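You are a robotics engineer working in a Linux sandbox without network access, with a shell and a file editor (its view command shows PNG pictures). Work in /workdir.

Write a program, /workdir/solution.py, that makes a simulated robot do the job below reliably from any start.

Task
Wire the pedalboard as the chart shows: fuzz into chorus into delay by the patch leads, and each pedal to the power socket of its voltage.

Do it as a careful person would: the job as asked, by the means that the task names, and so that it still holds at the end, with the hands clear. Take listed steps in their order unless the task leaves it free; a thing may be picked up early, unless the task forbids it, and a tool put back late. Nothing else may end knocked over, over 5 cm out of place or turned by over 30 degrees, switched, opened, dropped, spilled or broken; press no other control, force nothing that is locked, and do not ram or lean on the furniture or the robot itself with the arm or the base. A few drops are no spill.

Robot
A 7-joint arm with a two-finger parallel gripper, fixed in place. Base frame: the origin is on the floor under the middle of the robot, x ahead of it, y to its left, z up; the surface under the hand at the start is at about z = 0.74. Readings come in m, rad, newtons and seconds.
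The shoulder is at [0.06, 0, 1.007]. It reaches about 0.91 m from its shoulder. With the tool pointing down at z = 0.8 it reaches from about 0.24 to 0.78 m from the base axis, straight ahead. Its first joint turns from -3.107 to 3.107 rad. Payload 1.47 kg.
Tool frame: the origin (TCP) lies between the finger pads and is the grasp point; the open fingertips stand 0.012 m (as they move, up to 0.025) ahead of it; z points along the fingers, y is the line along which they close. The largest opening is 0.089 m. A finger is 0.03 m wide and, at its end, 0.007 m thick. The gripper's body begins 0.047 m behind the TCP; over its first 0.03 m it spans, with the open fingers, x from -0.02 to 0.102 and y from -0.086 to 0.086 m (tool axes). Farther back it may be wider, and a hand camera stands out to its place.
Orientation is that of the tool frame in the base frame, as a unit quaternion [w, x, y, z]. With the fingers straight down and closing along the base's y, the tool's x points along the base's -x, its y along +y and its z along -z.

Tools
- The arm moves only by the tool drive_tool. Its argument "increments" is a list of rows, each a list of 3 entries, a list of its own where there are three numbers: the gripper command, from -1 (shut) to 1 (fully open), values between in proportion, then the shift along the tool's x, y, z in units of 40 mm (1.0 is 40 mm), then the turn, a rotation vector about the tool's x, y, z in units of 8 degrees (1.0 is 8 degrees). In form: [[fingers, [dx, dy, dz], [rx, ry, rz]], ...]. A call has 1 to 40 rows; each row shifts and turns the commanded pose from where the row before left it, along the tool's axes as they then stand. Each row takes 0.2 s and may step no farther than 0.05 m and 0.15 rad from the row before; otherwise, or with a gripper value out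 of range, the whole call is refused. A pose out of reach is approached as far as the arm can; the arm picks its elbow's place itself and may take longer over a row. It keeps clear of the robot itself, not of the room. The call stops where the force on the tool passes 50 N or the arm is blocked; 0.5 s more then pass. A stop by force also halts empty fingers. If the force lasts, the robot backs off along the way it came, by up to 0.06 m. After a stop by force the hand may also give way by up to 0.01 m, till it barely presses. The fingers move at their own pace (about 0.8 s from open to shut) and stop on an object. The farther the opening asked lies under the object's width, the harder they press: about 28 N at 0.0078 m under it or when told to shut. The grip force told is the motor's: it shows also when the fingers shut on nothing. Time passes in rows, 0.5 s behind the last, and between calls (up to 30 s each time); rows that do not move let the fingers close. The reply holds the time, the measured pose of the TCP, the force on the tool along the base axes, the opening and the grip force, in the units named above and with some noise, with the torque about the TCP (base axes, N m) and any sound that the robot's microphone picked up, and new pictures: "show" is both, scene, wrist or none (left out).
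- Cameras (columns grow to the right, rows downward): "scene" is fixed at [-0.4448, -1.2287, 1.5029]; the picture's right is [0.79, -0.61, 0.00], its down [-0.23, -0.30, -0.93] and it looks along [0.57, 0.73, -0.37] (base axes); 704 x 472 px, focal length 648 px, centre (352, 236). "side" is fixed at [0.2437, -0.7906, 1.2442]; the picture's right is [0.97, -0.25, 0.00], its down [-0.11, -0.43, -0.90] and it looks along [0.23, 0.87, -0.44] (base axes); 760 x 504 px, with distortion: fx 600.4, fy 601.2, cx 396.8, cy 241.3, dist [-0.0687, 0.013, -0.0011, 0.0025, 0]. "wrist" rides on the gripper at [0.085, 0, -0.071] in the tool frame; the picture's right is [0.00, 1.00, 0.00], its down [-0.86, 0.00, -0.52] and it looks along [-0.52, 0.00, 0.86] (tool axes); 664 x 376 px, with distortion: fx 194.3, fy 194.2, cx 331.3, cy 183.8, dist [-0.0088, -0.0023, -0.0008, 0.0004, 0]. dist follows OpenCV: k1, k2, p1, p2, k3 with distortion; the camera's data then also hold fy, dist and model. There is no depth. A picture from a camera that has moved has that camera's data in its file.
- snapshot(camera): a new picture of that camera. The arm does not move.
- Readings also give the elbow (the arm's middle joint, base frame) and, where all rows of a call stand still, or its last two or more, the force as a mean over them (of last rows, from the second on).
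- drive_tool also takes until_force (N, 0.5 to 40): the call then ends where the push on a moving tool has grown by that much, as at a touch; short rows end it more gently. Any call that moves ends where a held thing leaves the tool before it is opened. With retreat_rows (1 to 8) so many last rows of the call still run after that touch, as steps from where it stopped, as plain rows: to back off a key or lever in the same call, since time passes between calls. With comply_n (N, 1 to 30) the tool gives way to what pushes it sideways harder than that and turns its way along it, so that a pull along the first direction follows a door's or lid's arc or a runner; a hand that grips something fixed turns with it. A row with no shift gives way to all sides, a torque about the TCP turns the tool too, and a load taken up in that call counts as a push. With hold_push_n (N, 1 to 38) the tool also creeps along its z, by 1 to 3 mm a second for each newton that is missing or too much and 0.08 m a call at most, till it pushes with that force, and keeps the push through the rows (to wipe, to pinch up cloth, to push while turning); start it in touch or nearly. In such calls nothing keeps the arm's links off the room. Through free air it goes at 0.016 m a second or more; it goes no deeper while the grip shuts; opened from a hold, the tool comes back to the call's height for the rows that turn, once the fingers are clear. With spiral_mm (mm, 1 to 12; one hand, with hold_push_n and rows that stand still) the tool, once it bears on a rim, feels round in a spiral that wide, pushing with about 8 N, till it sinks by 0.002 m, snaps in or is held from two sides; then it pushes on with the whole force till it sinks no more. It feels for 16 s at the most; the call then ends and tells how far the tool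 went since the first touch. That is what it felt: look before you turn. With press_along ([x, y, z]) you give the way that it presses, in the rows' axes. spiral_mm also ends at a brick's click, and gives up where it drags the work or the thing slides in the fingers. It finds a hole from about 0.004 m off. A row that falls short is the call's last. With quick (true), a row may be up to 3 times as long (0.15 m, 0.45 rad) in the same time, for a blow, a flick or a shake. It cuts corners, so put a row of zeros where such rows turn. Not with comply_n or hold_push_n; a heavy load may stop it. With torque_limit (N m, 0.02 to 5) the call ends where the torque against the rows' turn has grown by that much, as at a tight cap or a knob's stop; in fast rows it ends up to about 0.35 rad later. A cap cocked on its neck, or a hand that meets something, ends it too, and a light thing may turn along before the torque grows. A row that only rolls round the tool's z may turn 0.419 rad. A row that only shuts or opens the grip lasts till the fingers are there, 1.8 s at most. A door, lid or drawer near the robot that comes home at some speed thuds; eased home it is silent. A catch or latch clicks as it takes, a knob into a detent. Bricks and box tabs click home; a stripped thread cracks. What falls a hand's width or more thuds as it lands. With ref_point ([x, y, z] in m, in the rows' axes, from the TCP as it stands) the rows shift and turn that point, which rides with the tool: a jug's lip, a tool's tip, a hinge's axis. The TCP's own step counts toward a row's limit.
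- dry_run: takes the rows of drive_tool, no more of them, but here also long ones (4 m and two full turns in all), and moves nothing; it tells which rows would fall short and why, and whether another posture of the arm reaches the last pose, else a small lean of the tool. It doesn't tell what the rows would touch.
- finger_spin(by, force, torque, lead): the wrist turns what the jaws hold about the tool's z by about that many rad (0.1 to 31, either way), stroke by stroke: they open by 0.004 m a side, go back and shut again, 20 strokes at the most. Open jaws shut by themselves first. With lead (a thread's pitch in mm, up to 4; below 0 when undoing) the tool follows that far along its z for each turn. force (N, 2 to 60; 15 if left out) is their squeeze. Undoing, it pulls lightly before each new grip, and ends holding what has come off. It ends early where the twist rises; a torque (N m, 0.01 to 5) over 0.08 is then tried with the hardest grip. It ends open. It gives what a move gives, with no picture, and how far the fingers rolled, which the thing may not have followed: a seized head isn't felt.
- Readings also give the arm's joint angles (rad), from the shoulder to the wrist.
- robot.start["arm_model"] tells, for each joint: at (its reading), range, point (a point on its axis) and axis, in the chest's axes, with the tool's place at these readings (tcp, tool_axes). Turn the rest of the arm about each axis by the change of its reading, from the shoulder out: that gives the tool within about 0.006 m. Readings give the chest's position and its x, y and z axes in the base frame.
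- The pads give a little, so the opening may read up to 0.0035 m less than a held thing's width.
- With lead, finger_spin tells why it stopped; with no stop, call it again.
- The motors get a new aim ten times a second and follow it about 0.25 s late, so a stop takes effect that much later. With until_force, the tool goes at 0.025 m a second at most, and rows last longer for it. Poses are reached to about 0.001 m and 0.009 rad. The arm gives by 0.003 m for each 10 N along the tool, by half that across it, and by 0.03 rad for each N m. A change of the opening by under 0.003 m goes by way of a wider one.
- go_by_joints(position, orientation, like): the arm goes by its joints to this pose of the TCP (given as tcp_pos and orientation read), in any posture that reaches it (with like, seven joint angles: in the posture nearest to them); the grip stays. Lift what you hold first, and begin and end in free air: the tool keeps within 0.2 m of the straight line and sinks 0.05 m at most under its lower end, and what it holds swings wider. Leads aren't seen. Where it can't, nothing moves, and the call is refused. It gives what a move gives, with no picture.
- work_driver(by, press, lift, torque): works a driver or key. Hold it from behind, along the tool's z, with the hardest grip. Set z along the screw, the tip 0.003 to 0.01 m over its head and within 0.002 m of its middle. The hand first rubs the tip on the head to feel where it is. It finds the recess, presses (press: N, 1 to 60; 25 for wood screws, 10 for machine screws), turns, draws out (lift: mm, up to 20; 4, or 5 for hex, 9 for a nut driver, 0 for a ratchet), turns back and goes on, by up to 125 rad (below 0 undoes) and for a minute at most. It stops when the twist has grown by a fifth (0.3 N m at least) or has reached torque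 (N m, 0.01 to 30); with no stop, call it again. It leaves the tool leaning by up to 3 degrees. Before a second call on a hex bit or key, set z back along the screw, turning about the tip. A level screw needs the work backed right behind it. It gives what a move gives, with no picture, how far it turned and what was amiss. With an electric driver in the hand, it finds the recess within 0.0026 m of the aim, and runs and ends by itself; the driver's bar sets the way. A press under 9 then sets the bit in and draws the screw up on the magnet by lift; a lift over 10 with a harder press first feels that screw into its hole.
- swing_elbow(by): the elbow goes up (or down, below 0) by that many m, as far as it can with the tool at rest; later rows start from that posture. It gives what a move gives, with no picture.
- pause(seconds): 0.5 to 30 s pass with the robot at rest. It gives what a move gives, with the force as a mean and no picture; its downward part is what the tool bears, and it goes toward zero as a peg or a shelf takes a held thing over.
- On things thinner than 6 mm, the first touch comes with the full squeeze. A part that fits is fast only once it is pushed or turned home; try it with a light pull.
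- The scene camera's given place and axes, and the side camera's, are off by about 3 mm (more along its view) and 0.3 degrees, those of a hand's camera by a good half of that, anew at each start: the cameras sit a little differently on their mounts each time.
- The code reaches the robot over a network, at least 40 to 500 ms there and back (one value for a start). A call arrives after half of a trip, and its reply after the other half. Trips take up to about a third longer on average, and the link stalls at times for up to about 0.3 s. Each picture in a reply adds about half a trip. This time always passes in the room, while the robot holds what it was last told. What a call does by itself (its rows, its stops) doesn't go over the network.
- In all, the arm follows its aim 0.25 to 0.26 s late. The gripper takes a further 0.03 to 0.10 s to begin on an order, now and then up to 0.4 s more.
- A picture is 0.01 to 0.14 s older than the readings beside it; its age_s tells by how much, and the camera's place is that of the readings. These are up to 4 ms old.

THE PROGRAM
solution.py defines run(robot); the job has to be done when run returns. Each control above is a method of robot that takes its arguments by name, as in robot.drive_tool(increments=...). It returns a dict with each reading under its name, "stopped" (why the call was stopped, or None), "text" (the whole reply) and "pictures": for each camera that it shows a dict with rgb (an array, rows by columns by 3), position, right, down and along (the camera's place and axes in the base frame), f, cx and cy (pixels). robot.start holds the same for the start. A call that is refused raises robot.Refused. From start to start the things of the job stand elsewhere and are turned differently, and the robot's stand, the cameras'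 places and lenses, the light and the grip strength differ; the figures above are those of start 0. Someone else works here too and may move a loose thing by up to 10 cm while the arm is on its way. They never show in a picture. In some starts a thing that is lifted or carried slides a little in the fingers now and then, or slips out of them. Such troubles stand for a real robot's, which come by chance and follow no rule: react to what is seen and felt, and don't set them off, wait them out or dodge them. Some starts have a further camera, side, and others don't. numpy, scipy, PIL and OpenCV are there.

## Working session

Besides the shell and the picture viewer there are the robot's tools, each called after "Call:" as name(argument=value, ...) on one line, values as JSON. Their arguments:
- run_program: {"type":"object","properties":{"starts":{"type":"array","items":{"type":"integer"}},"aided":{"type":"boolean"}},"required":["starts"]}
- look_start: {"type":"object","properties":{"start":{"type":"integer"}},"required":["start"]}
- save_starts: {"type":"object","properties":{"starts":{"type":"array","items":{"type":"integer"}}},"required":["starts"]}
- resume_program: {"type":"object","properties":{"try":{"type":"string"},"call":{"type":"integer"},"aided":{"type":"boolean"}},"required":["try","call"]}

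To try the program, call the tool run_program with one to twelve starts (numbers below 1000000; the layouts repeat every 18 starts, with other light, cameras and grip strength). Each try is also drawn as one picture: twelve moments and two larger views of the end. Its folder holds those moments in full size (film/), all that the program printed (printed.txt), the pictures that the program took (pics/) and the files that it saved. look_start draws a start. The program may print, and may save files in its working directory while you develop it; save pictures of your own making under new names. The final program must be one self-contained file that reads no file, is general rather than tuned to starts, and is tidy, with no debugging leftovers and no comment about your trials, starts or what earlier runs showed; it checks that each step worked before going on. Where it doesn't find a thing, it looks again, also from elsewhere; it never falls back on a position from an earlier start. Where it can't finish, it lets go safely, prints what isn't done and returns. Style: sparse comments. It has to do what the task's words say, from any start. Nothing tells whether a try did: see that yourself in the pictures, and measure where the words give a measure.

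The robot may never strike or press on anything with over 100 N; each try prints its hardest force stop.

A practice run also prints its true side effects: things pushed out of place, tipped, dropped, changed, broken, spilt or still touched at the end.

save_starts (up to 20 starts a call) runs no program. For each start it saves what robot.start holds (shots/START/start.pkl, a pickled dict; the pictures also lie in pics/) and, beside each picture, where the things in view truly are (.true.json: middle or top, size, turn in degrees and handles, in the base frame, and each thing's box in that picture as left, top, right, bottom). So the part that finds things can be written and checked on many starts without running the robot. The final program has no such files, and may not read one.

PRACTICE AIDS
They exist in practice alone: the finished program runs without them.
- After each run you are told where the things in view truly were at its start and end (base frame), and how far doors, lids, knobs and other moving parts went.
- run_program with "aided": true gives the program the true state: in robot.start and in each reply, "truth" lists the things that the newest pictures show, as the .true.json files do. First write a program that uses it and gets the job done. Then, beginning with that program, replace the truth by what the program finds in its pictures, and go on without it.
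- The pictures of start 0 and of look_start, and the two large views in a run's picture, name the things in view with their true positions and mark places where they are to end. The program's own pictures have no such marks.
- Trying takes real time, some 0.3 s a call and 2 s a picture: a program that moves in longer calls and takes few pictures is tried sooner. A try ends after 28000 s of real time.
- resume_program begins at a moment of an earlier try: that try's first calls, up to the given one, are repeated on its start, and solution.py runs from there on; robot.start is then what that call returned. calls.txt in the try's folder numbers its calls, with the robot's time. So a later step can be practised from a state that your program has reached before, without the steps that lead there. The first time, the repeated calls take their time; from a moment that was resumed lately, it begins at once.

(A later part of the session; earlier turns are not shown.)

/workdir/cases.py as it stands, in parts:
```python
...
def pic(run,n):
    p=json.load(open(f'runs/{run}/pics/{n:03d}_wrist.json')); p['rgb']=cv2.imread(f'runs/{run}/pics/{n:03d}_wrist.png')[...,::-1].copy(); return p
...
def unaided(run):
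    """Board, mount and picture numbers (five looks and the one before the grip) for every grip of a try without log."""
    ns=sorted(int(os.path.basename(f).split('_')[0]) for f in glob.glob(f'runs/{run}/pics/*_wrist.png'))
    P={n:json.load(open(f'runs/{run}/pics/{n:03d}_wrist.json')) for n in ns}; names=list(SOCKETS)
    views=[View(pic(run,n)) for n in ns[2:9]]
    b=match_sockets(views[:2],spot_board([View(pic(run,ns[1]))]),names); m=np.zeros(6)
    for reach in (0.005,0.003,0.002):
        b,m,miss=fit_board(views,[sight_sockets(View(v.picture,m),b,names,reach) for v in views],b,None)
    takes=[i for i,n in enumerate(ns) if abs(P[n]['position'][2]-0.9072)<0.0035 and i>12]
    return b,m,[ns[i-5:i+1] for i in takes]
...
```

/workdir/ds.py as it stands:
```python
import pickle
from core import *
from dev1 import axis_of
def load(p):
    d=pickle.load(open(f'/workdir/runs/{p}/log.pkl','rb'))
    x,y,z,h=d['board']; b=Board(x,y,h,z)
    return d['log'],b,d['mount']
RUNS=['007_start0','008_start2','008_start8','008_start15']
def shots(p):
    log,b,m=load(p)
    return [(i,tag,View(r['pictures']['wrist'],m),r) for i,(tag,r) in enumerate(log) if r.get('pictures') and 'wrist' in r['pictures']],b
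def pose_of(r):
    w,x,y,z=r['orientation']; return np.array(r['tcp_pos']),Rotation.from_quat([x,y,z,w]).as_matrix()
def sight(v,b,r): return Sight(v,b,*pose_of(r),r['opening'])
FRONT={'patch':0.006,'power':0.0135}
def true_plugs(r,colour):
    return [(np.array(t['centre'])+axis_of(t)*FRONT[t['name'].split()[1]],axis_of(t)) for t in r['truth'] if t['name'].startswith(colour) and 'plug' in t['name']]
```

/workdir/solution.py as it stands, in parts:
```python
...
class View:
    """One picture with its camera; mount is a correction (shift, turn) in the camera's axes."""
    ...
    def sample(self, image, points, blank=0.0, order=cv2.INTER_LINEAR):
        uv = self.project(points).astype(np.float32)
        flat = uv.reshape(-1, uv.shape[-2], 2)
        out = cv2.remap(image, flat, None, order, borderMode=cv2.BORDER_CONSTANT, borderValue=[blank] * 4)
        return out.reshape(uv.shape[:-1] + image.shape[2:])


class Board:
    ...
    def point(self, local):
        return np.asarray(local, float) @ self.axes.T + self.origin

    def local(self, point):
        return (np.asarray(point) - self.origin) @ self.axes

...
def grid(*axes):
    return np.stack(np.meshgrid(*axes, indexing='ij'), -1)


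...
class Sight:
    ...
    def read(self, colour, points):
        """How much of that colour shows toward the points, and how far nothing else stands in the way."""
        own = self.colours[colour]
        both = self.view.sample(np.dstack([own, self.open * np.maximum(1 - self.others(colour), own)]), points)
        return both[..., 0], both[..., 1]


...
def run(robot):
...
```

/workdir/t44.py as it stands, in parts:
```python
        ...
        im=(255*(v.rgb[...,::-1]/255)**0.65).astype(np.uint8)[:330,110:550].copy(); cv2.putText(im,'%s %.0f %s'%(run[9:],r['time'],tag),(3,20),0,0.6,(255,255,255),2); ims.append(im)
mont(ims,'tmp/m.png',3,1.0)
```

View /workdir/runs/025_start143/film.png

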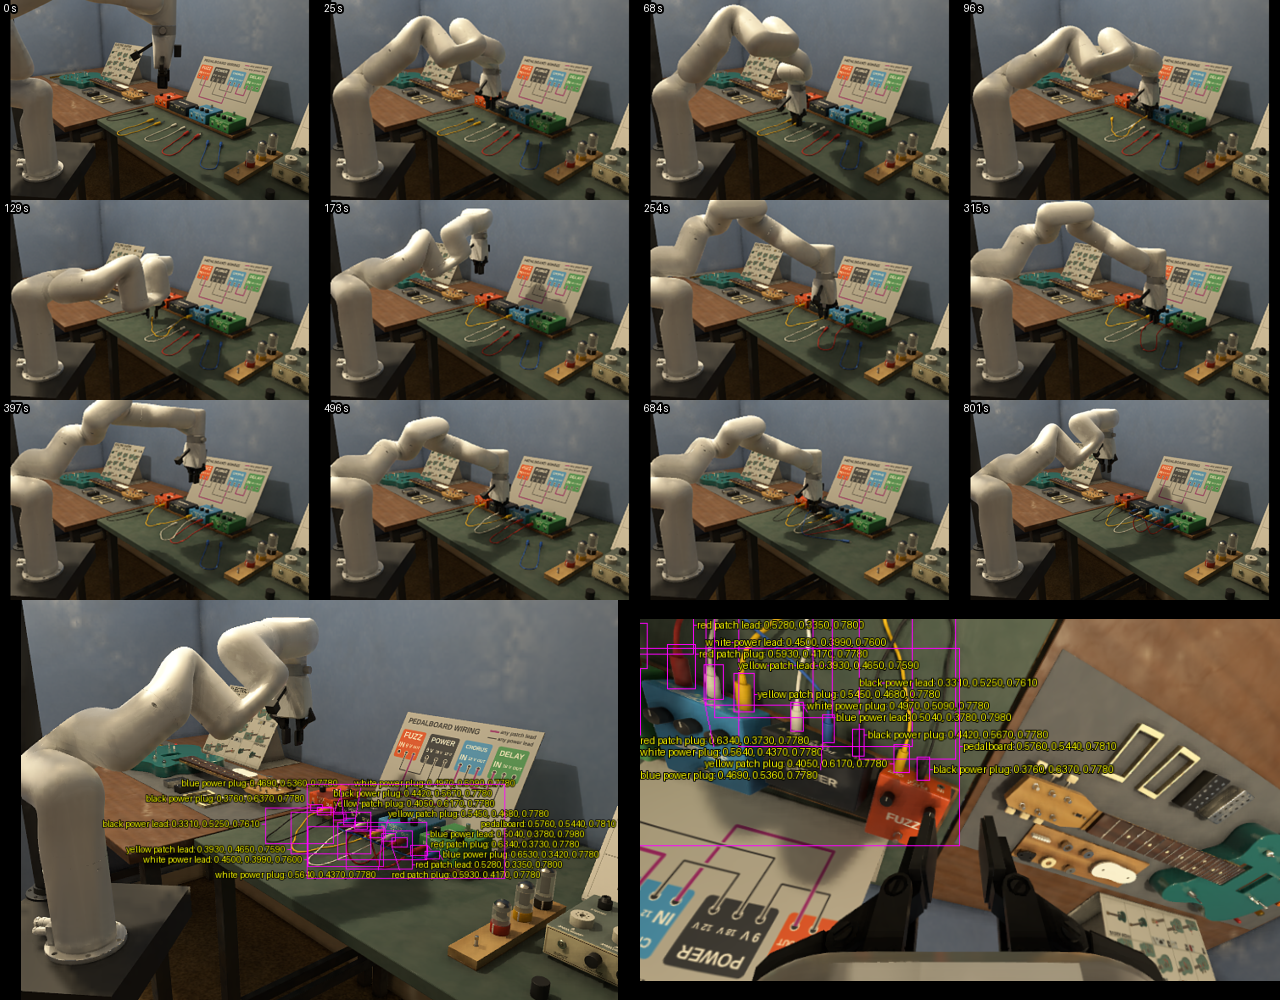

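Call:
run_program(starts=[144,145,146,147,148,149,152,157,162,166,163,184])

```text
start 144: the program ran to its end; ended at 960 s after 310 calls; force stops 0; side effects: none; picture: runs/026_start144/film.png
truly, at the start (base frame, m): yellow patch lead middle [0.376, 0.001, 0.743]; yellow patch plug middle [0.479, 0.079, 0.747], turned -64.0 degrees; yellow patch plug middle [0.501, 0.032, 0.747], turned -64.0 degrees; red patch lead middle [0.328, -0.113, 0.743]; red patch plug middle [0.457, -0.109, 0.747], turned -100.0 degrees; red patch plug middle [0.448, -0.161, 0.747], turned -100.0 degrees; black power lead middle [0.4, 0.16, 0.742]; black power plug middle [0.502, 0.214, 0.746], turned -75.0 degrees; black power plug middle [0.515, 0.164, 0.746], turned -75.0 degrees; white power lead middle [0.426, -0.101, 0.743]; white power plug middle [0.53, -0.05, 0.746], turned -81.0 degrees; white power plug middle [0.538, -0.102, 0.746], turned -81.0 degrees; blue power lead middle [0.399, -0.224, 0.742]; blue power plug middle [0.505, -0.269, 0.746], turned -126.0 degrees; blue power plug middle [0.474, -0.311, 0.746], turned -126.0 degrees; pedalboard middle [0.648, -0.026, 0.781], turned -90.0 degrees
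truly, at the end (base frame, m): yellow patch lead middle [0.461, 0.042, 0.759]; yellow patch plug middle [0.574, 0.145, 0.778], turned -90.0 degrees; yellow patch plug middle [0.573, -0.06, 0.778], turned -91.0 degrees; red patch lead middle [0.451, -0.159, 0.758]; red patch plug middle [0.572, -0.13, 0.778], turned -90.0 degrees; red patch plug middle [0.572, -0.19, 0.778], turned -90.0 degrees; black power lead middle [0.458, 0.133, 0.76]; black power plug middle [0.567, 0.18, 0.778], turned -90.0 degrees; black power plug middle [0.567, 0.083, 0.778], turned -90.0 degrees; white power lead middle [0.468, -0.068, 0.757]; white power plug middle [0.566, 0.003, 0.778], turned -90.0 degrees; white power plug middle [0.565, -0.095, 0.778], turned -91.0 degrees; blue power lead middle [0.48, -0.094, 0.763]; blue power plug middle [0.566, 0.043, 0.778], turned -90.0 degrees; blue power plug middle [0.564, -0.225, 0.777], turned -90.0 degrees; string nut middle [0.627, 0.455, 0.753], turned 0.0 degrees

start 145: the program ran to its end; ended at 769 s after 236 calls; force stops 0; side effects: none; picture: runs/026_start145/film.png
truly, at the start (base frame, m): yellow patch lead middle [0.372, 0.174, 0.743]; yellow patch plug middle [0.5, 0.155, 0.747], turned -109.0 degrees; yellow patch plug middle [0.481, 0.107, 0.747], turned -111.0 degrees; red patch lead middle [0.386, -0.085, 0.743]; red patch plug middle [0.514, -0.099, 0.747], turned -108.0 degrees; red patch plug middle [0.498, -0.149, 0.747], turned -108.0 degrees; black power lead middle [0.322, 0.25, 0.742]; black power plug middle [0.439, 0.257, 0.746], turned -99.0 degrees; black power plug middle [0.427, 0.208, 0.746], turned -103.0 degrees; white power lead middle [0.35, 0.003, 0.742]; white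 power plug middle [0.459, 0.041, 0.746], turned -84.0 degrees; white power plug middle [0.465, -0.01, 0.746], turned -84.0 degrees; blue power lead middle [0.316, -0.215, 0.742]; blue power plug middle [0.418, -0.16, 0.746], turned -75.0 degrees; blue power plug middle [0.432, -0.21, 0.746], turned -75.0 degrees; short valve middle [0.422, -0.419, 0.78], turned -102.0 degrees
truly, at the end (base frame, m): yellow patch lead middle [0.46, 0.093, 0.76]; yellow patch plug middle [0.573, 0.196, 0.778], turned -89.0 degrees; yellow patch plug middle [0.574, -0.009, 0.778], turned -90.0 degrees; red patch lead middle [0.451, -0.111, 0.759]; red patch plug middle [0.575, -0.079, 0.778], turned -90.0 degrees; red patch plug middle [0.575, -0.139, 0.778], turned -90.0 degrees; black power lead middle [0.456, 0.178, 0.76]; black power plug middle [0.565, 0.231, 0.778], turned -89.0 degrees; black power plug middle [0.566, 0.134, 0.778], turned -90.0 degrees; white power lead middle [0.457, 0.001, 0.759]; white power plug middle [0.566, 0.054, 0.778], turned -89.0 degrees; white power plug middle [0.567, -0.044, 0.778], turned -90.0 degrees; blue power lead middle [0.48, -0.039, 0.769]; blue power plug middle [0.566, 0.094, 0.778], turned -90.0 degrees; blue power plug middle [0.567, -0.174, 0.778], turned -90.0 degrees; tall valve middle [0.557, -0.419, 0.791], turned -65.0 degrees

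start 146: the program ran to its end; ended at 748 s after 270 calls; force stops 0; side effects: none; picture: runs/026_start146/film.png
truly, at the start (base frame, m): yellow patch lead middle [0.207, 0.32, 0.744]; yellow patch plug middle [0.306, 0.403, 0.747], turned -62.0 degrees; yellow patch plug middle [0.33, 0.357, 0.747], turned -62.0 degrees; red patch lead middle [0.404, 0.202, 0.743]; red patch plug middle [0.466, 0.315, 0.747], turned -41.0 degrees; red patch plug middle [0.505, 0.281, 0.747], turned -41.0 degrees; black power lead middle [0.187, 0.43, 0.742]; black power plug middle [0.233, 0.536, 0.746], turned -36.0 degrees; black power plug middle [0.274, 0.506, 0.746], turned -36.0 degrees; white power lead middle [0.288, 0.384, 0.742]; white power plug middle [0.387, 0.443, 0.746], turned -72.0 degrees; white power plug middle [0.403, 0.394, 0.746], turned -72.0 degrees; blue power lead middle [0.532, 0.08, 0.742]; blue power plug middle [0.565, 0.19, 0.746], turned -29.0 degrees; blue power plug middle [0.61, 0.165, 0.746], turned -29.0 degrees; fuse middle [0.619, -0.044, 0.759], turned 135.0 degrees
truly, at the end (base frame, m): yellow patch lead middle [0.347, 0.371, 0.761]; yellow patch plug middle [0.351, 0.527, 0.778], turned -44.0 degrees; yellow patch plug middle [0.496, 0.383, 0.778], turned -45.0 degrees; red patch lead middle [0.481, 0.226, 0.756]; red patch plug middle [0.546, 0.334, 0.778], turned -45.0 degrees; red patch plug middle [0.589, 0.291, 0.778], turned -45.0 degrees; black power lead middle [0.28, 0.432, 0.76]; black power plug middle [0.321, 0.546, 0.778], turned -45.0 degrees; black power plug middle [0.39, 0.478, 0.778], turned -45.0 degrees; white power lead middle [0.393, 0.331, 0.76]; white power plug middle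 [0.447, 0.422, 0.778], turned -45.0 degrees; white power plug middle [0.516, 0.353, 0.778], turned -45.0 degrees; blue power lead middle [0.452, 0.294, 0.767]; blue power plug middle [0.418, 0.45, 0.778], turned -44.0 degrees; blue power plug middle [0.609, 0.262, 0.778], turned -45.0 degrees; string nut middle [0.157, 0.8, 0.753], turned 45.0 degrees

start 147: the program ran to its end; ended at 829 s after 287 calls; force stops 0; side effects: none; picture: runs/026_start147/film.png
truly, at the start (base frame, m): yellow patch lead middle [0.356, 0.375, 0.743]; yellow patch plug middle [0.397, 0.497, 0.747], turned -30.0 degrees; yellow patch plug middle [0.442, 0.471, 0.747], turned -30.0 degrees; red patch lead middle [0.448, 0.266, 0.743]; red patch plug middle [0.536, 0.36, 0.747], turned -55.0 degrees; red patch plug middle [0.566, 0.318, 0.747], turned -55.0 degrees; black power lead middle [0.236, 0.548, 0.742]; black power plug middle [0.333, 0.61, 0.746], turned -70.0 degrees; black power plug middle [0.351, 0.562, 0.746], turned -70.0 degrees; white power lead middle [0.427, 0.353, 0.742]; white power plug middle [0.494, 0.447, 0.746], turned -48.0 degrees; white power plug middle [0.529, 0.409, 0.746], turned -48.0 degrees; blue power lead middle [0.548, 0.226, 0.742]; blue power plug middle [0.624, 0.313, 0.746], turned -54.0 degrees; blue power plug middle [0.654, 0.271, 0.746], turned -54.0 degrees; fuse middle [0.69, 0.027, 0.759], turned 135.0 degrees
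truly, at the end (base frame, m): yellow patch lead middle [0.39, 0.459, 0.76]; yellow patch plug middle [0.401, 0.611, 0.778], turned -46.0 degrees; yellow patch plug middle [0.543, 0.463, 0.778], turned -46.0 degrees; red patch lead middle [0.521, 0.307, 0.759]; red patch plug middle [0.591, 0.413, 0.778], turned -46.0 degrees; red patch plug middle [0.633, 0.37, 0.778], turned -46.0 degrees; black power lead middle [0.325, 0.522, 0.76]; black power plug middle [0.371, 0.631, 0.778], turned -46.0 degrees; black power plug middle [0.439, 0.561, 0.778], turned -46.0 degrees; white power lead middle [0.448, 0.393, 0.759]; white power plug middle [0.494, 0.504, 0.778], turned -46.0 degrees; white power plug middle [0.562, 0.433, 0.778], turned -46.0 degrees; blue power lead middle [0.495, 0.376, 0.769]; blue power plug middle [0.466, 0.532, 0.778], turned -46.0 degrees; blue power plug middle [0.651, 0.338, 0.779], turned -47.0 degrees; pedalboard middle [0.572, 0.54, 0.781], turned -46.0 degrees

start 148: the program ran to its end; ended at 1484 s after 513 calls; force stops 0; side effects: none; picture: runs/026_start148/film.png
truly, at the start (base frame, m): yellow patch lead middle [0.205, 0.375, 0.743]; yellow patch plug middle [0.256, 0.493, 0.747], turned -35.0 degrees; yellow patch plug middle [0.298, 0.463, 0.747], turned -35.0 degrees; red patch lead middle [0.247, 0.305, 0.743]; red patch plug middle [0.329, 0.404, 0.747], turned -52.0 degrees; red patch plug middle [0.361, 0.363, 0.747], turned -52.0 degrees; black power lead middle [0.156, 0.503, 0.742]; black power plug middle [0.223, 0.598, 0.746], turned -48.0 degrees; black power plug middle [0.257, 0.559, 0.746], turned -48.0 degrees; white power lead middle [0.314, 0.413, 0.743]; white power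 plug middle [0.377, 0.512, 0.746], turned -53.0 degrees; white power plug middle [0.408, 0.47, 0.746], turned -53.0 degrees; blue power lead middle [0.393, 0.334, 0.742]; blue power plug middle [0.484, 0.407, 0.746], turned -68.0 degrees; blue power plug middle [0.503, 0.359, 0.746], turned -68.0 degrees; pedalboard middle [0.512, 0.534, 0.781], turned -45.0 degrees
truly, at the end (base frame, m): yellow patch lead middle [0.332, 0.448, 0.759]; yellow patch plug middle [0.338, 0.6, 0.778], turned -44.0 degrees; yellow patch plug middle [0.484, 0.457, 0.778], turned -45.0 degrees; red patch lead middle [0.468, 0.302, 0.76]; red patch plug middle [0.534, 0.408, 0.778], turned -45.0 degrees; red patch plug middle [0.577, 0.366, 0.778], turned -45.0 degrees; black power lead middle [0.268, 0.505, 0.76]; black power plug middle [0.308, 0.62, 0.778], turned -44.0 degrees; black power plug middle [0.377, 0.552, 0.778], turned -45.0 degrees; white power lead middle [0.412, 0.401, 0.766]; white power plug middle [0.435, 0.495, 0.778], turned -43.0 degrees; white power plug middle [0.504, 0.427, 0.778], turned -45.0 degrees; blue power lead middle [0.441, 0.368, 0.771]; blue power plug middle [0.406, 0.524, 0.778], turned -45.0 degrees; blue power plug middle [0.597, 0.336, 0.778], turned -45.0 degrees; tall valve middle [0.725, 0.204, 0.791], turned -20.0 degrees

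start 149: the program ran to its end; ended at 861 s after 276 calls; force stops 0; side effects: none; picture: runs/026_start149/film.png
truly, at the start (base frame, m): yellow patch lead middle [0.144, 0.402, 0.744]; yellow patch plug middle [0.261, 0.46, 0.747], turned -76.0 degrees; yellow patch plug middle [0.27, 0.405, 0.747], turned -74.0 degrees; red patch lead middle [0.35, 0.259, 0.743]; red patch plug middle [0.444, 0.346, 0.747], turned -59.0 degrees; red patch plug middle [0.471, 0.301, 0.747], turned -59.0 degrees; black power lead middle [0.085, 0.49, 0.742]; black power plug middle [0.178, 0.559, 0.746], turned -66.0 degrees; black power plug middle [0.198, 0.511, 0.746], turned -66.0 degrees; white power lead middle [0.243, 0.388, 0.742]; white power plug middle [0.336, 0.451, 0.746], turned -75.0 degrees; white power plug middle [0.361, 0.403, 0.746], turned -68.0 degrees; blue power lead middle [0.426, 0.144, 0.742]; blue power plug middle [0.495, 0.237, 0.746], turned -50.0 degrees; blue power plug middle [0.529, 0.197, 0.746], turned -50.0 degrees; pedalboard middle [0.491, 0.473, 0.781], turned -45.0 degrees
truly, at the end (base frame, m): yellow patch lead middle [0.31, 0.39, 0.76]; yellow patch plug middle [0.319, 0.542, 0.778], turned -45.0 degrees; yellow patch plug middle [0.463, 0.396, 0.778], turned -46.0 degrees; red patch lead middle [0.445, 0.238, 0.759]; red patch plug middle [0.512, 0.346, 0.778], turned -45.0 degrees; red patch plug middle [0.554, 0.304, 0.778], turned -45.0 degrees; black power lead middle [0.247, 0.448, 0.76]; black power plug middle [0.289, 0.562, 0.778], turned -45.0 degrees; black power plug middle [0.357, 0.493, 0.778], turned -45.0 degrees; white power lead middle [0.366, 0.328, 0.758]; white power plug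 middle [0.414, 0.436, 0.778], turned -45.0 degrees; white power plug middle [0.482, 0.366, 0.778], turned -46.0 degrees; blue power lead middle [0.416, 0.312, 0.769]; blue power plug middle [0.385, 0.464, 0.779], turned -45.0 degrees; blue power plug middle [0.573, 0.272, 0.778], turned -44.0 degrees; tall valve middle [0.725, 0.133, 0.791], turned -20.0 degrees

start 152: the program ran to its end; ended at 1076 s after 361 calls; force stops 0; side effects: none; picture: runs/026_start152/film.png
truly, at the start (base frame, m): yellow patch lead middle [0.147, 0.423, 0.743]; yellow patch plug middle [0.23, 0.521, 0.747], turned -52.0 degrees; yellow patch plug middle [0.262, 0.479, 0.747], turned -52.0 degrees; red patch lead middle [0.389, 0.197, 0.745]; red patch plug middle [0.393, 0.325, 0.747], turned -12.0 degrees; red patch plug middle [0.443, 0.313, 0.747], turned -14.0 degrees; black power lead middle [0.063, 0.527, 0.742]; black power plug middle [0.157, 0.595, 0.746], turned -67.0 degrees; black power plug middle [0.177, 0.547, 0.746], turned -67.0 degrees; white power lead middle [0.239, 0.356, 0.742]; white power plug middle [0.304, 0.452, 0.746], turned -47.0 degrees; white power plug middle [0.339, 0.414, 0.746], turned -47.0 degrees; blue power lead middle [0.422, 0.18, 0.742]; blue power plug middle [0.488, 0.271, 0.746], turned -47.0 degrees; blue power plug middle [0.522, 0.24, 0.746], turned -48.0 degrees; short valve middle [0.595, 0.073, 0.78], turned -57.0 degrees
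truly, at the end (base frame, m): yellow patch lead middle [0.288, 0.417, 0.761]; yellow patch plug middle [0.295, 0.574, 0.778], turned -46.0 degrees; yellow patch plug middle [0.436, 0.426, 0.778], turned -46.0 degrees; red patch lead middle [0.414, 0.269, 0.76]; red patch plug middle [0.485, 0.375, 0.778], turned -46.0 degrees; red patch plug middle [0.526, 0.332, 0.778], turned -46.0 degrees; black power lead middle [0.221, 0.481, 0.76]; black power plug middle [0.265, 0.594, 0.778], turned -46.0 degrees; black power plug middle [0.332, 0.524, 0.778], turned -46.0 degrees; white power lead middle [0.331, 0.374, 0.76]; white power plug middle [0.386, 0.465, 0.778], turned -46.0 degrees; white power plug middle [0.455, 0.396, 0.778], turned -47.0 degrees; blue power lead middle [0.389, 0.341, 0.769]; blue power plug middle [0.36, 0.495, 0.778], turned -46.0 degrees; blue power plug middle [0.545, 0.302, 0.778], turned -46.0 degrees; tall valve middle [0.69, 0.168, 0.791], turned -20.0 degrees

start 157: the program ran to its end; ended at 1190 s after 406 calls; force stops 0; side effects: none; picture: runs/026_start157/film.png
truly, at the start (base frame, m): yellow patch lead middle [0.358, 0.042, 0.743]; yellow patch plug middle [0.484, 0.067, 0.747], turned -91.0 degrees; yellow patch plug middle [0.483, 0.015, 0.747], turned -91.0 degrees; red patch lead middle [0.372, -0.154, 0.745]; red patch plug middle [0.496, -0.131, 0.747], turned -90.0 degrees; red patch plug middle [0.498, -0.175, 0.747], turned -93.0 degrees; black power lead middle [0.382, 0.151, 0.742]; black power plug middle [0.497, 0.164, 0.746], turned -97.0 degrees; black power plug middle [0.49, 0.112, 0.746], turned -97.0 degrees; white power lead middle [0.405, -0.046, 0.742]; white power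 plug middle [0.518, -0.022, 0.746], turned -91.0 degrees; white power plug middle [0.517, -0.074, 0.746], turned -91.0 degrees; blue power lead middle [0.365, -0.195, 0.742]; blue power plug middle [0.48, -0.237, 0.746], turned -119.0 degrees; blue power plug middle [0.437, -0.271, 0.746], turned -113.0 degrees; pedalboard middle [0.642, -0.063, 0.781], turned -87.0 degrees
truly, at the end (base frame, m): yellow patch lead middle [0.451, -0.003, 0.76]; yellow patch plug middle [0.56, 0.103, 0.778], turned -87.0 degrees; yellow patch plug middle [0.569, -0.101, 0.778], turned -88.0 degrees; red patch lead middle [0.468, -0.172, 0.772]; red patch plug middle [0.572, -0.171, 0.778], turned -87.0 degrees; red patch plug middle [0.575, -0.231, 0.778], turned -87.0 degrees; black power lead middle [0.443, 0.086, 0.76]; black power plug middle [0.551, 0.138, 0.778], turned -87.0 degrees; black power plug middle [0.555, 0.041, 0.778], turned -87.0 degrees; white power lead middle [0.452, -0.09, 0.757]; white power plug middle [0.559, -0.039, 0.778], turned -87.0 degrees; white power plug middle [0.563, -0.136, 0.778], turned -88.0 degrees; blue power lead middle [0.475, -0.135, 0.788]; blue power plug middle [0.556, 0.001, 0.778], turned -87.0 degrees; blue power plug middle [0.569, -0.266, 0.778], turned -88.0 degrees; tall valve middle [0.557, -0.469, 0.791], turned -65.0 degrees

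start 162: the program ran to its end; ended at 881 s after 319 calls; force stops 0; side effects: none; picture: runs/026_start162/film.png
truly, at the start (base frame, m): yellow patch lead middle [0.376, 0.001, 0.743]; yellow patch plug middle [0.479, 0.079, 0.747], turned -65.0 degrees; yellow patch plug middle [0.501, 0.032, 0.747], turned -65.0 degrees; red patch lead middle [0.328, -0.113, 0.743]; red patch plug middle [0.457, -0.11, 0.747], turned -100.0 degrees; red patch plug middle [0.447, -0.161, 0.747], turned -100.0 degrees; black power lead middle [0.4, 0.16, 0.742]; black power plug middle [0.502, 0.214, 0.746], turned -75.0 degrees; black power plug middle [0.515, 0.164, 0.746], turned -75.0 degrees; white power lead middle [0.426, -0.101, 0.743]; white power plug middle [0.53, -0.051, 0.746], turned -81.0 degrees; white power plug middle [0.538, -0.102, 0.746], turned -81.0 degrees; blue power lead middle [0.399, -0.224, 0.742]; blue power plug middle [0.505, -0.269, 0.746], turned -126.0 degrees; blue power plug middle [0.474, -0.311, 0.746], turned -126.0 degrees; short valve middle [0.422, -0.469, 0.78], turned -102.0 degrees
truly, at the end (base frame, m): yellow patch lead middle [0.46, 0.043, 0.759]; yellow patch plug middle [0.574, 0.145, 0.778], turned -90.0 degrees; yellow patch plug middle [0.573, -0.06, 0.778], turned -91.0 degrees; red patch lead middle [0.449, -0.15, 0.76]; red patch plug middle [0.572, -0.13, 0.778], turned -91.0 degrees; red patch plug middle [0.572, -0.19, 0.778], turned -90.0 degrees; black power lead middle [0.458, 0.126, 0.76]; black power plug middle [0.567, 0.18, 0.778], turned -90.0 degrees; black power plug middle [0.567, 0.083, 0.778], turned -90.0 degrees; white power lead middle [0.459, -0.064, 0.761];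 white power plug middle [0.566, 0.003, 0.778], turned -90.0 degrees; white power plug middle [0.565, -0.095, 0.778], turned -90.0 degrees; blue power lead middle [0.511, -0.09, 0.776]; blue power plug middle [0.566, 0.043, 0.778], turned -90.0 degrees; blue power plug middle [0.565, -0.225, 0.778], turned -91.0 degrees; tall valve middle [0.557, -0.469, 0.791], turned -65.0 degrees

start 166: the program ran to its end; ended at 1393 s after 514 calls; force stops 0; side effects: none; picture: runs/026_start166/film.png
truly, at the start (base frame, m): yellow patch lead middle [0.205, 0.375, 0.743]; yellow patch plug middle [0.256, 0.493, 0.747], turned -35.0 degrees; yellow patch plug middle [0.298, 0.463, 0.747], turned -35.0 degrees; red patch lead middle [0.247, 0.305, 0.743]; red patch plug middle [0.329, 0.404, 0.747], turned -52.0 degrees; red patch plug middle [0.361, 0.363, 0.747], turned -52.0 degrees; black power lead middle [0.156, 0.503, 0.742]; black power plug middle [0.223, 0.598, 0.746], turned -48.0 degrees; black power plug middle [0.257, 0.559, 0.746], turned -48.0 degrees; white power lead middle [0.314, 0.413, 0.743]; white power plug middle [0.377, 0.512, 0.746], turned -53.0 degrees; white power plug middle [0.408, 0.47, 0.746], turned -53.0 degrees; blue power lead middle [0.393, 0.334, 0.742]; blue power plug middle [0.484, 0.407, 0.746], turned -68.0 degrees; blue power plug middle [0.503, 0.359, 0.746], turned -68.0 degrees; fuse middle [0.584, 0.062, 0.759], turned 135.0 degrees
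truly, at the end (base frame, m): yellow patch lead middle [0.333, 0.446, 0.76]; yellow patch plug middle [0.338, 0.6, 0.778], turned -44.0 degrees; yellow patch plug middle [0.484, 0.457, 0.778], turned -45.0 degrees; red patch lead middle [0.468, 0.299, 0.759]; red patch plug middle [0.534, 0.408, 0.778], turned -45.0 degrees; red patch plug middle [0.577, 0.366, 0.778], turned -45.0 degrees; black power lead middle [0.266, 0.507, 0.76]; black power plug middle [0.308, 0.62, 0.778], turned -44.0 degrees; black power plug middle [0.377, 0.552, 0.778], turned -45.0 degrees; white power lead middle [0.406, 0.373, 0.758]; white power plug middle [0.434, 0.495, 0.778], turned -43.0 degrees; white power plug middle [0.503, 0.426, 0.778], turned -45.0 degrees; blue power lead middle [0.443, 0.366, 0.765]; blue power plug middle [0.406, 0.524, 0.778], turned -44.0 degrees; blue power plug middle [0.597, 0.336, 0.778], turned -45.0 degrees; pedalboard middle [0.512, 0.534, 0.781], turned -45.0 degrees

start 163: the program ran to its end; ended at 783 s after 239 calls; force stops 0; side effects: none; picture: runs/026_start163/film.png
truly, at the start (base frame, m): yellow patch lead middle [0.372, 0.174, 0.743]; yellow patch plug middle [0.5, 0.155, 0.747], turned -109.0 degrees; yellow patch plug middle [0.481, 0.107, 0.747], turned -111.0 degrees; red patch lead middle [0.386, -0.085, 0.743]; red patch plug middle [0.514, -0.099, 0.747], turned -108.0 degrees; red patch plug middle [0.498, -0.149, 0.747], turned -108.0 degrees; black power lead middle [0.322, 0.25, 0.742]; black power plug middle [0.439, 0.257, 0.746], turned -99.0 degrees; black power plug middle [0.427, 0.208, 0.746], turned -103.0 degrees; white power lead middle [0.35, 0.003, 0.742]; white power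 plug middle [0.459, 0.041, 0.746], turned -84.0 degrees; white power plug middle [0.465, -0.01, 0.746], turned -84.0 degrees; blue power lead middle [0.316, -0.215, 0.742]; blue power plug middle [0.418, -0.16, 0.746], turned -75.0 degrees; blue power plug middle [0.432, -0.21, 0.746], turned -75.0 degrees; pedalboard middle [0.649, 0.026, 0.781], turned -90.0 degrees
truly, at the end (base frame, m): yellow patch lead middle [0.46, 0.092, 0.76]; yellow patch plug middle [0.573, 0.196, 0.778], turned -89.0 degrees; yellow patch plug middle [0.574, -0.009, 0.778], turned -90.0 degrees; red patch lead middle [0.451, -0.111, 0.759]; red patch plug middle [0.575, -0.079, 0.778], turned -90.0 degrees; red patch plug middle [0.575, -0.139, 0.778], turned -90.0 degrees; black power lead middle [0.455, 0.178, 0.76]; black power plug middle [0.564, 0.231, 0.778], turned -89.0 degrees; black power plug middle [0.566, 0.134, 0.778], turned -90.0 degrees; white power lead middle [0.457, 0.001, 0.759]; white power plug middle [0.567, 0.054, 0.778], turned -90.0 degrees; white power plug middle [0.567, -0.044, 0.778], turned -90.0 degrees; blue power lead middle [0.481, -0.039, 0.768]; blue power plug middle [0.566, 0.094, 0.778], turned -89.0 degrees; blue power plug middle [0.568, -0.174, 0.778], turned -90.0 degrees; tall valve middle [0.557, -0.419, 0.791], turned -65.0 degrees

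start 184: the program ran to its end; ended at 1422 s after 510 calls; force stops 0; side effects: none; picture: runs/026_start184/film.png
truly, at the start (base frame, m): yellow patch lead middle [0.205, 0.375, 0.743]; yellow patch plug middle [0.256, 0.493, 0.747], turned -35.0 degrees; yellow patch plug middle [0.298, 0.463, 0.747], turned -35.0 degrees; red patch lead middle [0.247, 0.305, 0.743]; red patch plug middle [0.329, 0.404, 0.747], turned -52.0 degrees; red patch plug middle [0.361, 0.363, 0.747], turned -52.0 degrees; black power lead middle [0.156, 0.503, 0.742]; black power plug middle [0.223, 0.598, 0.746], turned -48.0 degrees; black power plug middle [0.257, 0.559, 0.746], turned -48.0 degrees; white power lead middle [0.314, 0.413, 0.743]; white power plug middle [0.377, 0.512, 0.746], turned -53.0 degrees; white power plug middle [0.408, 0.47, 0.746], turned -53.0 degrees; blue power lead middle [0.393, 0.334, 0.742]; blue power plug middle [0.484, 0.407, 0.746], turned -68.0 degrees; blue power plug middle [0.503, 0.359, 0.746], turned -68.0 degrees; pickup ring middle [-0.046, 0.784, 0.746], turned -42.0 degrees
truly, at the end (base frame, m): yellow patch lead middle [0.332, 0.448, 0.759]; yellow patch plug middle [0.338, 0.6, 0.778], turned -44.0 degrees; yellow patch plug middle [0.484, 0.457, 0.778], turned -45.0 degrees; red patch lead middle [0.478, 0.291, 0.759]; red patch plug middle [0.534, 0.408, 0.778], turned -45.0 degrees; red patch plug middle [0.577, 0.366, 0.778], turned -45.0 degrees; black power lead middle [0.268, 0.505, 0.76]; black power plug middle [0.308, 0.62, 0.778], turned -44.0 degrees; black power plug middle [0.377, 0.552, 0.778], turned -45.0 degrees; white power lead middle [0.407, 0.373, 0.759]; white power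 plug middle [0.434, 0.496, 0.778], turned -45.0 degrees; white power plug middle [0.504, 0.427, 0.778], turned -45.0 degrees; blue power lead middle [0.439, 0.371, 0.761]; blue power plug middle [0.406, 0.524, 0.778], turned -44.0 degrees; blue power plug middle [0.596, 0.336, 0.777], turned -47.0 degrees; tall valve middle [0.725, 0.204, 0.791], turned -20.0 degrees
The blue lead: the fingers did not shut on it alone
```

```bash
cd /workdir && cat > t45.py <<'EOF'
from cases import *
from multiprocessing import Pool
runs=['025_start%d'%s for s in range(132,144)]+['026_start%d'%s for s in range(144,150)]
def strip(views,b,x,zs):
    ys=np.arange(0.28,-0.28,-0.0008); pts=b.point(np.swapaxes(grid([x],ys,zs)[0],0,1)); im=0; W=0
    for v in views:
        e=b.local(v.origin); ok=v.sample(np.ones(v.rgb.shape[:2],np.float32),pts)>0.99
        w=(ok*np.exp(-((ys-e[1])/0.05)**2)[None]**1+1e-30*ok)[...,None]**3
        im=im+w*v.sample(v.rgb.astype(np.float32),pts,order=cv2.INTER_CUBIC); W=W+w
    return (255*np.clip(im/np.maximum(W,1e-200)/255,0,1)**0.7).astype(np.uint8)[...,::-1]
def one(run):
    b,m,_=unaided(run)
    ns=sorted(int(os.path.basename(f).split('_')[0]) for f in glob.glob(f'runs/{run}/pics/*_wrist.png'))
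    zs=np.arange(0.07,0.022,-0.0008)
    a=strip([View(pic(run,n),m) for n in (ns[2],ns[3],ns[4],ns[7],ns[8])],b,0.0,zs).copy()
    z=strip([View(pic(run,n),m) for n in ns[-6:]],b,0.0,zs)
    cv2.putText(a,run[9:],(0,58),0,0.45,(255,255,255),1); return np.hstack([a,z])
with Pool(2) as p: cv2.imwrite('tmp/m.png',np.vstack(p.map(one,runs)))
EOF
OMP_NUM_THREADS=1 python3 t45.py; cat runs/026_*/printed.txt; cmp solution.py runs/026_start184/solution.py && cmp solution.py runs/025_start132/solution.py && echo same file
```

```text
The blue lead: the fingers did not shut on it alone
same file
```

View /workdir/tmp/m.png

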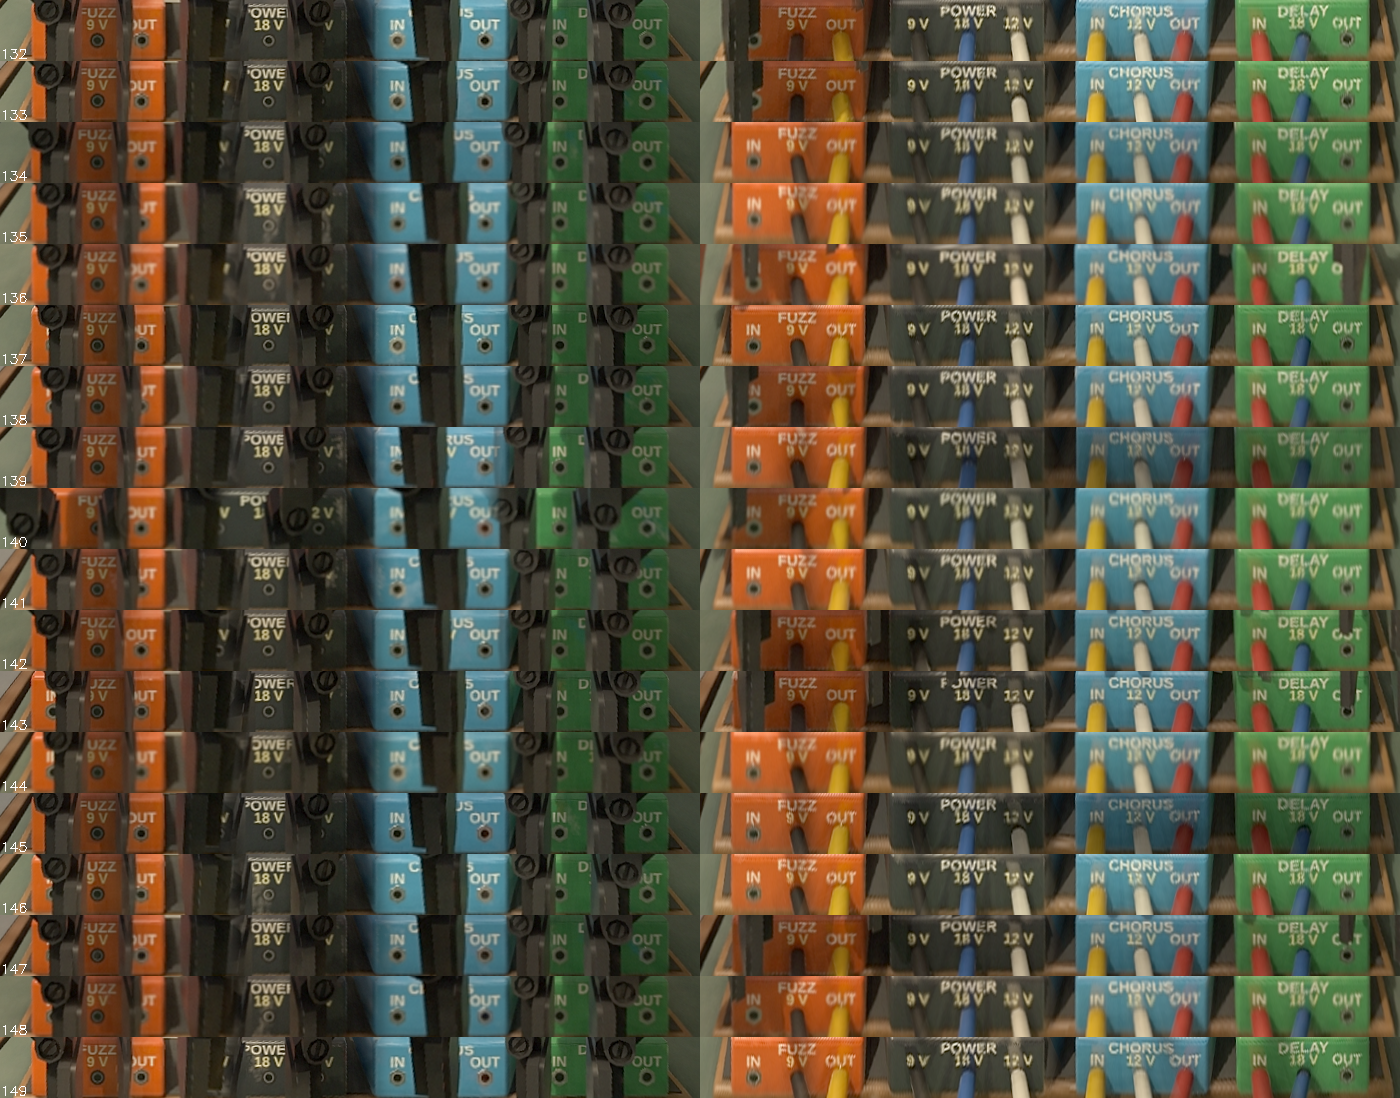

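```bash
cd /workdir && grep -n "#\|print(" solution.py; grep -n -i "debug\|truth\|pickle\|imwrite\|\.like\b\|start [0-9]" solution.py; python3 - <<'EOF'
import ast,re,collections
s=open('/workdir/solution.py').read(); t=ast.parse(s)
names=[n.name for n in ast.walk(t) if isinstance(n,(ast.FunctionDef,ast.ClassDef))]+[x.id for n in t.body if isinstance(n,ast.Assign) for x in n.targets]
print('unused:',[n for n in set(names) if len(re.findall(r'\b%s\b'%n,s))<2])
print('runs of blank lines inside blocks:',len(re.findall(r'\n\n\n +\S',s)))
EOF
```

```text
14:# Board axes: x into the sockets, y to the left, origin on the bench under the middle of the socket row.
364:        if lead.colour == 'black':  # the metal pin looks much like this plug
843:            tcp[2] += 0.035 * ramp(beyond, 0, 0.03)  # tall things may stand beside the board
851:    # Finding the board
906:                print(f'Looking for the board: {setback}')
938:    # Finding the plugs
976:    # Handling
1185:    # Checking
1231:            print(f'{task}: {setback}')
1264:        print(f'Giving up: {trouble}')
1268:                print(f'Not done: the {lead.colour} lead is not known to be home in {name}')
unused: ['run']
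runs of blank lines inside blocks: 0
```

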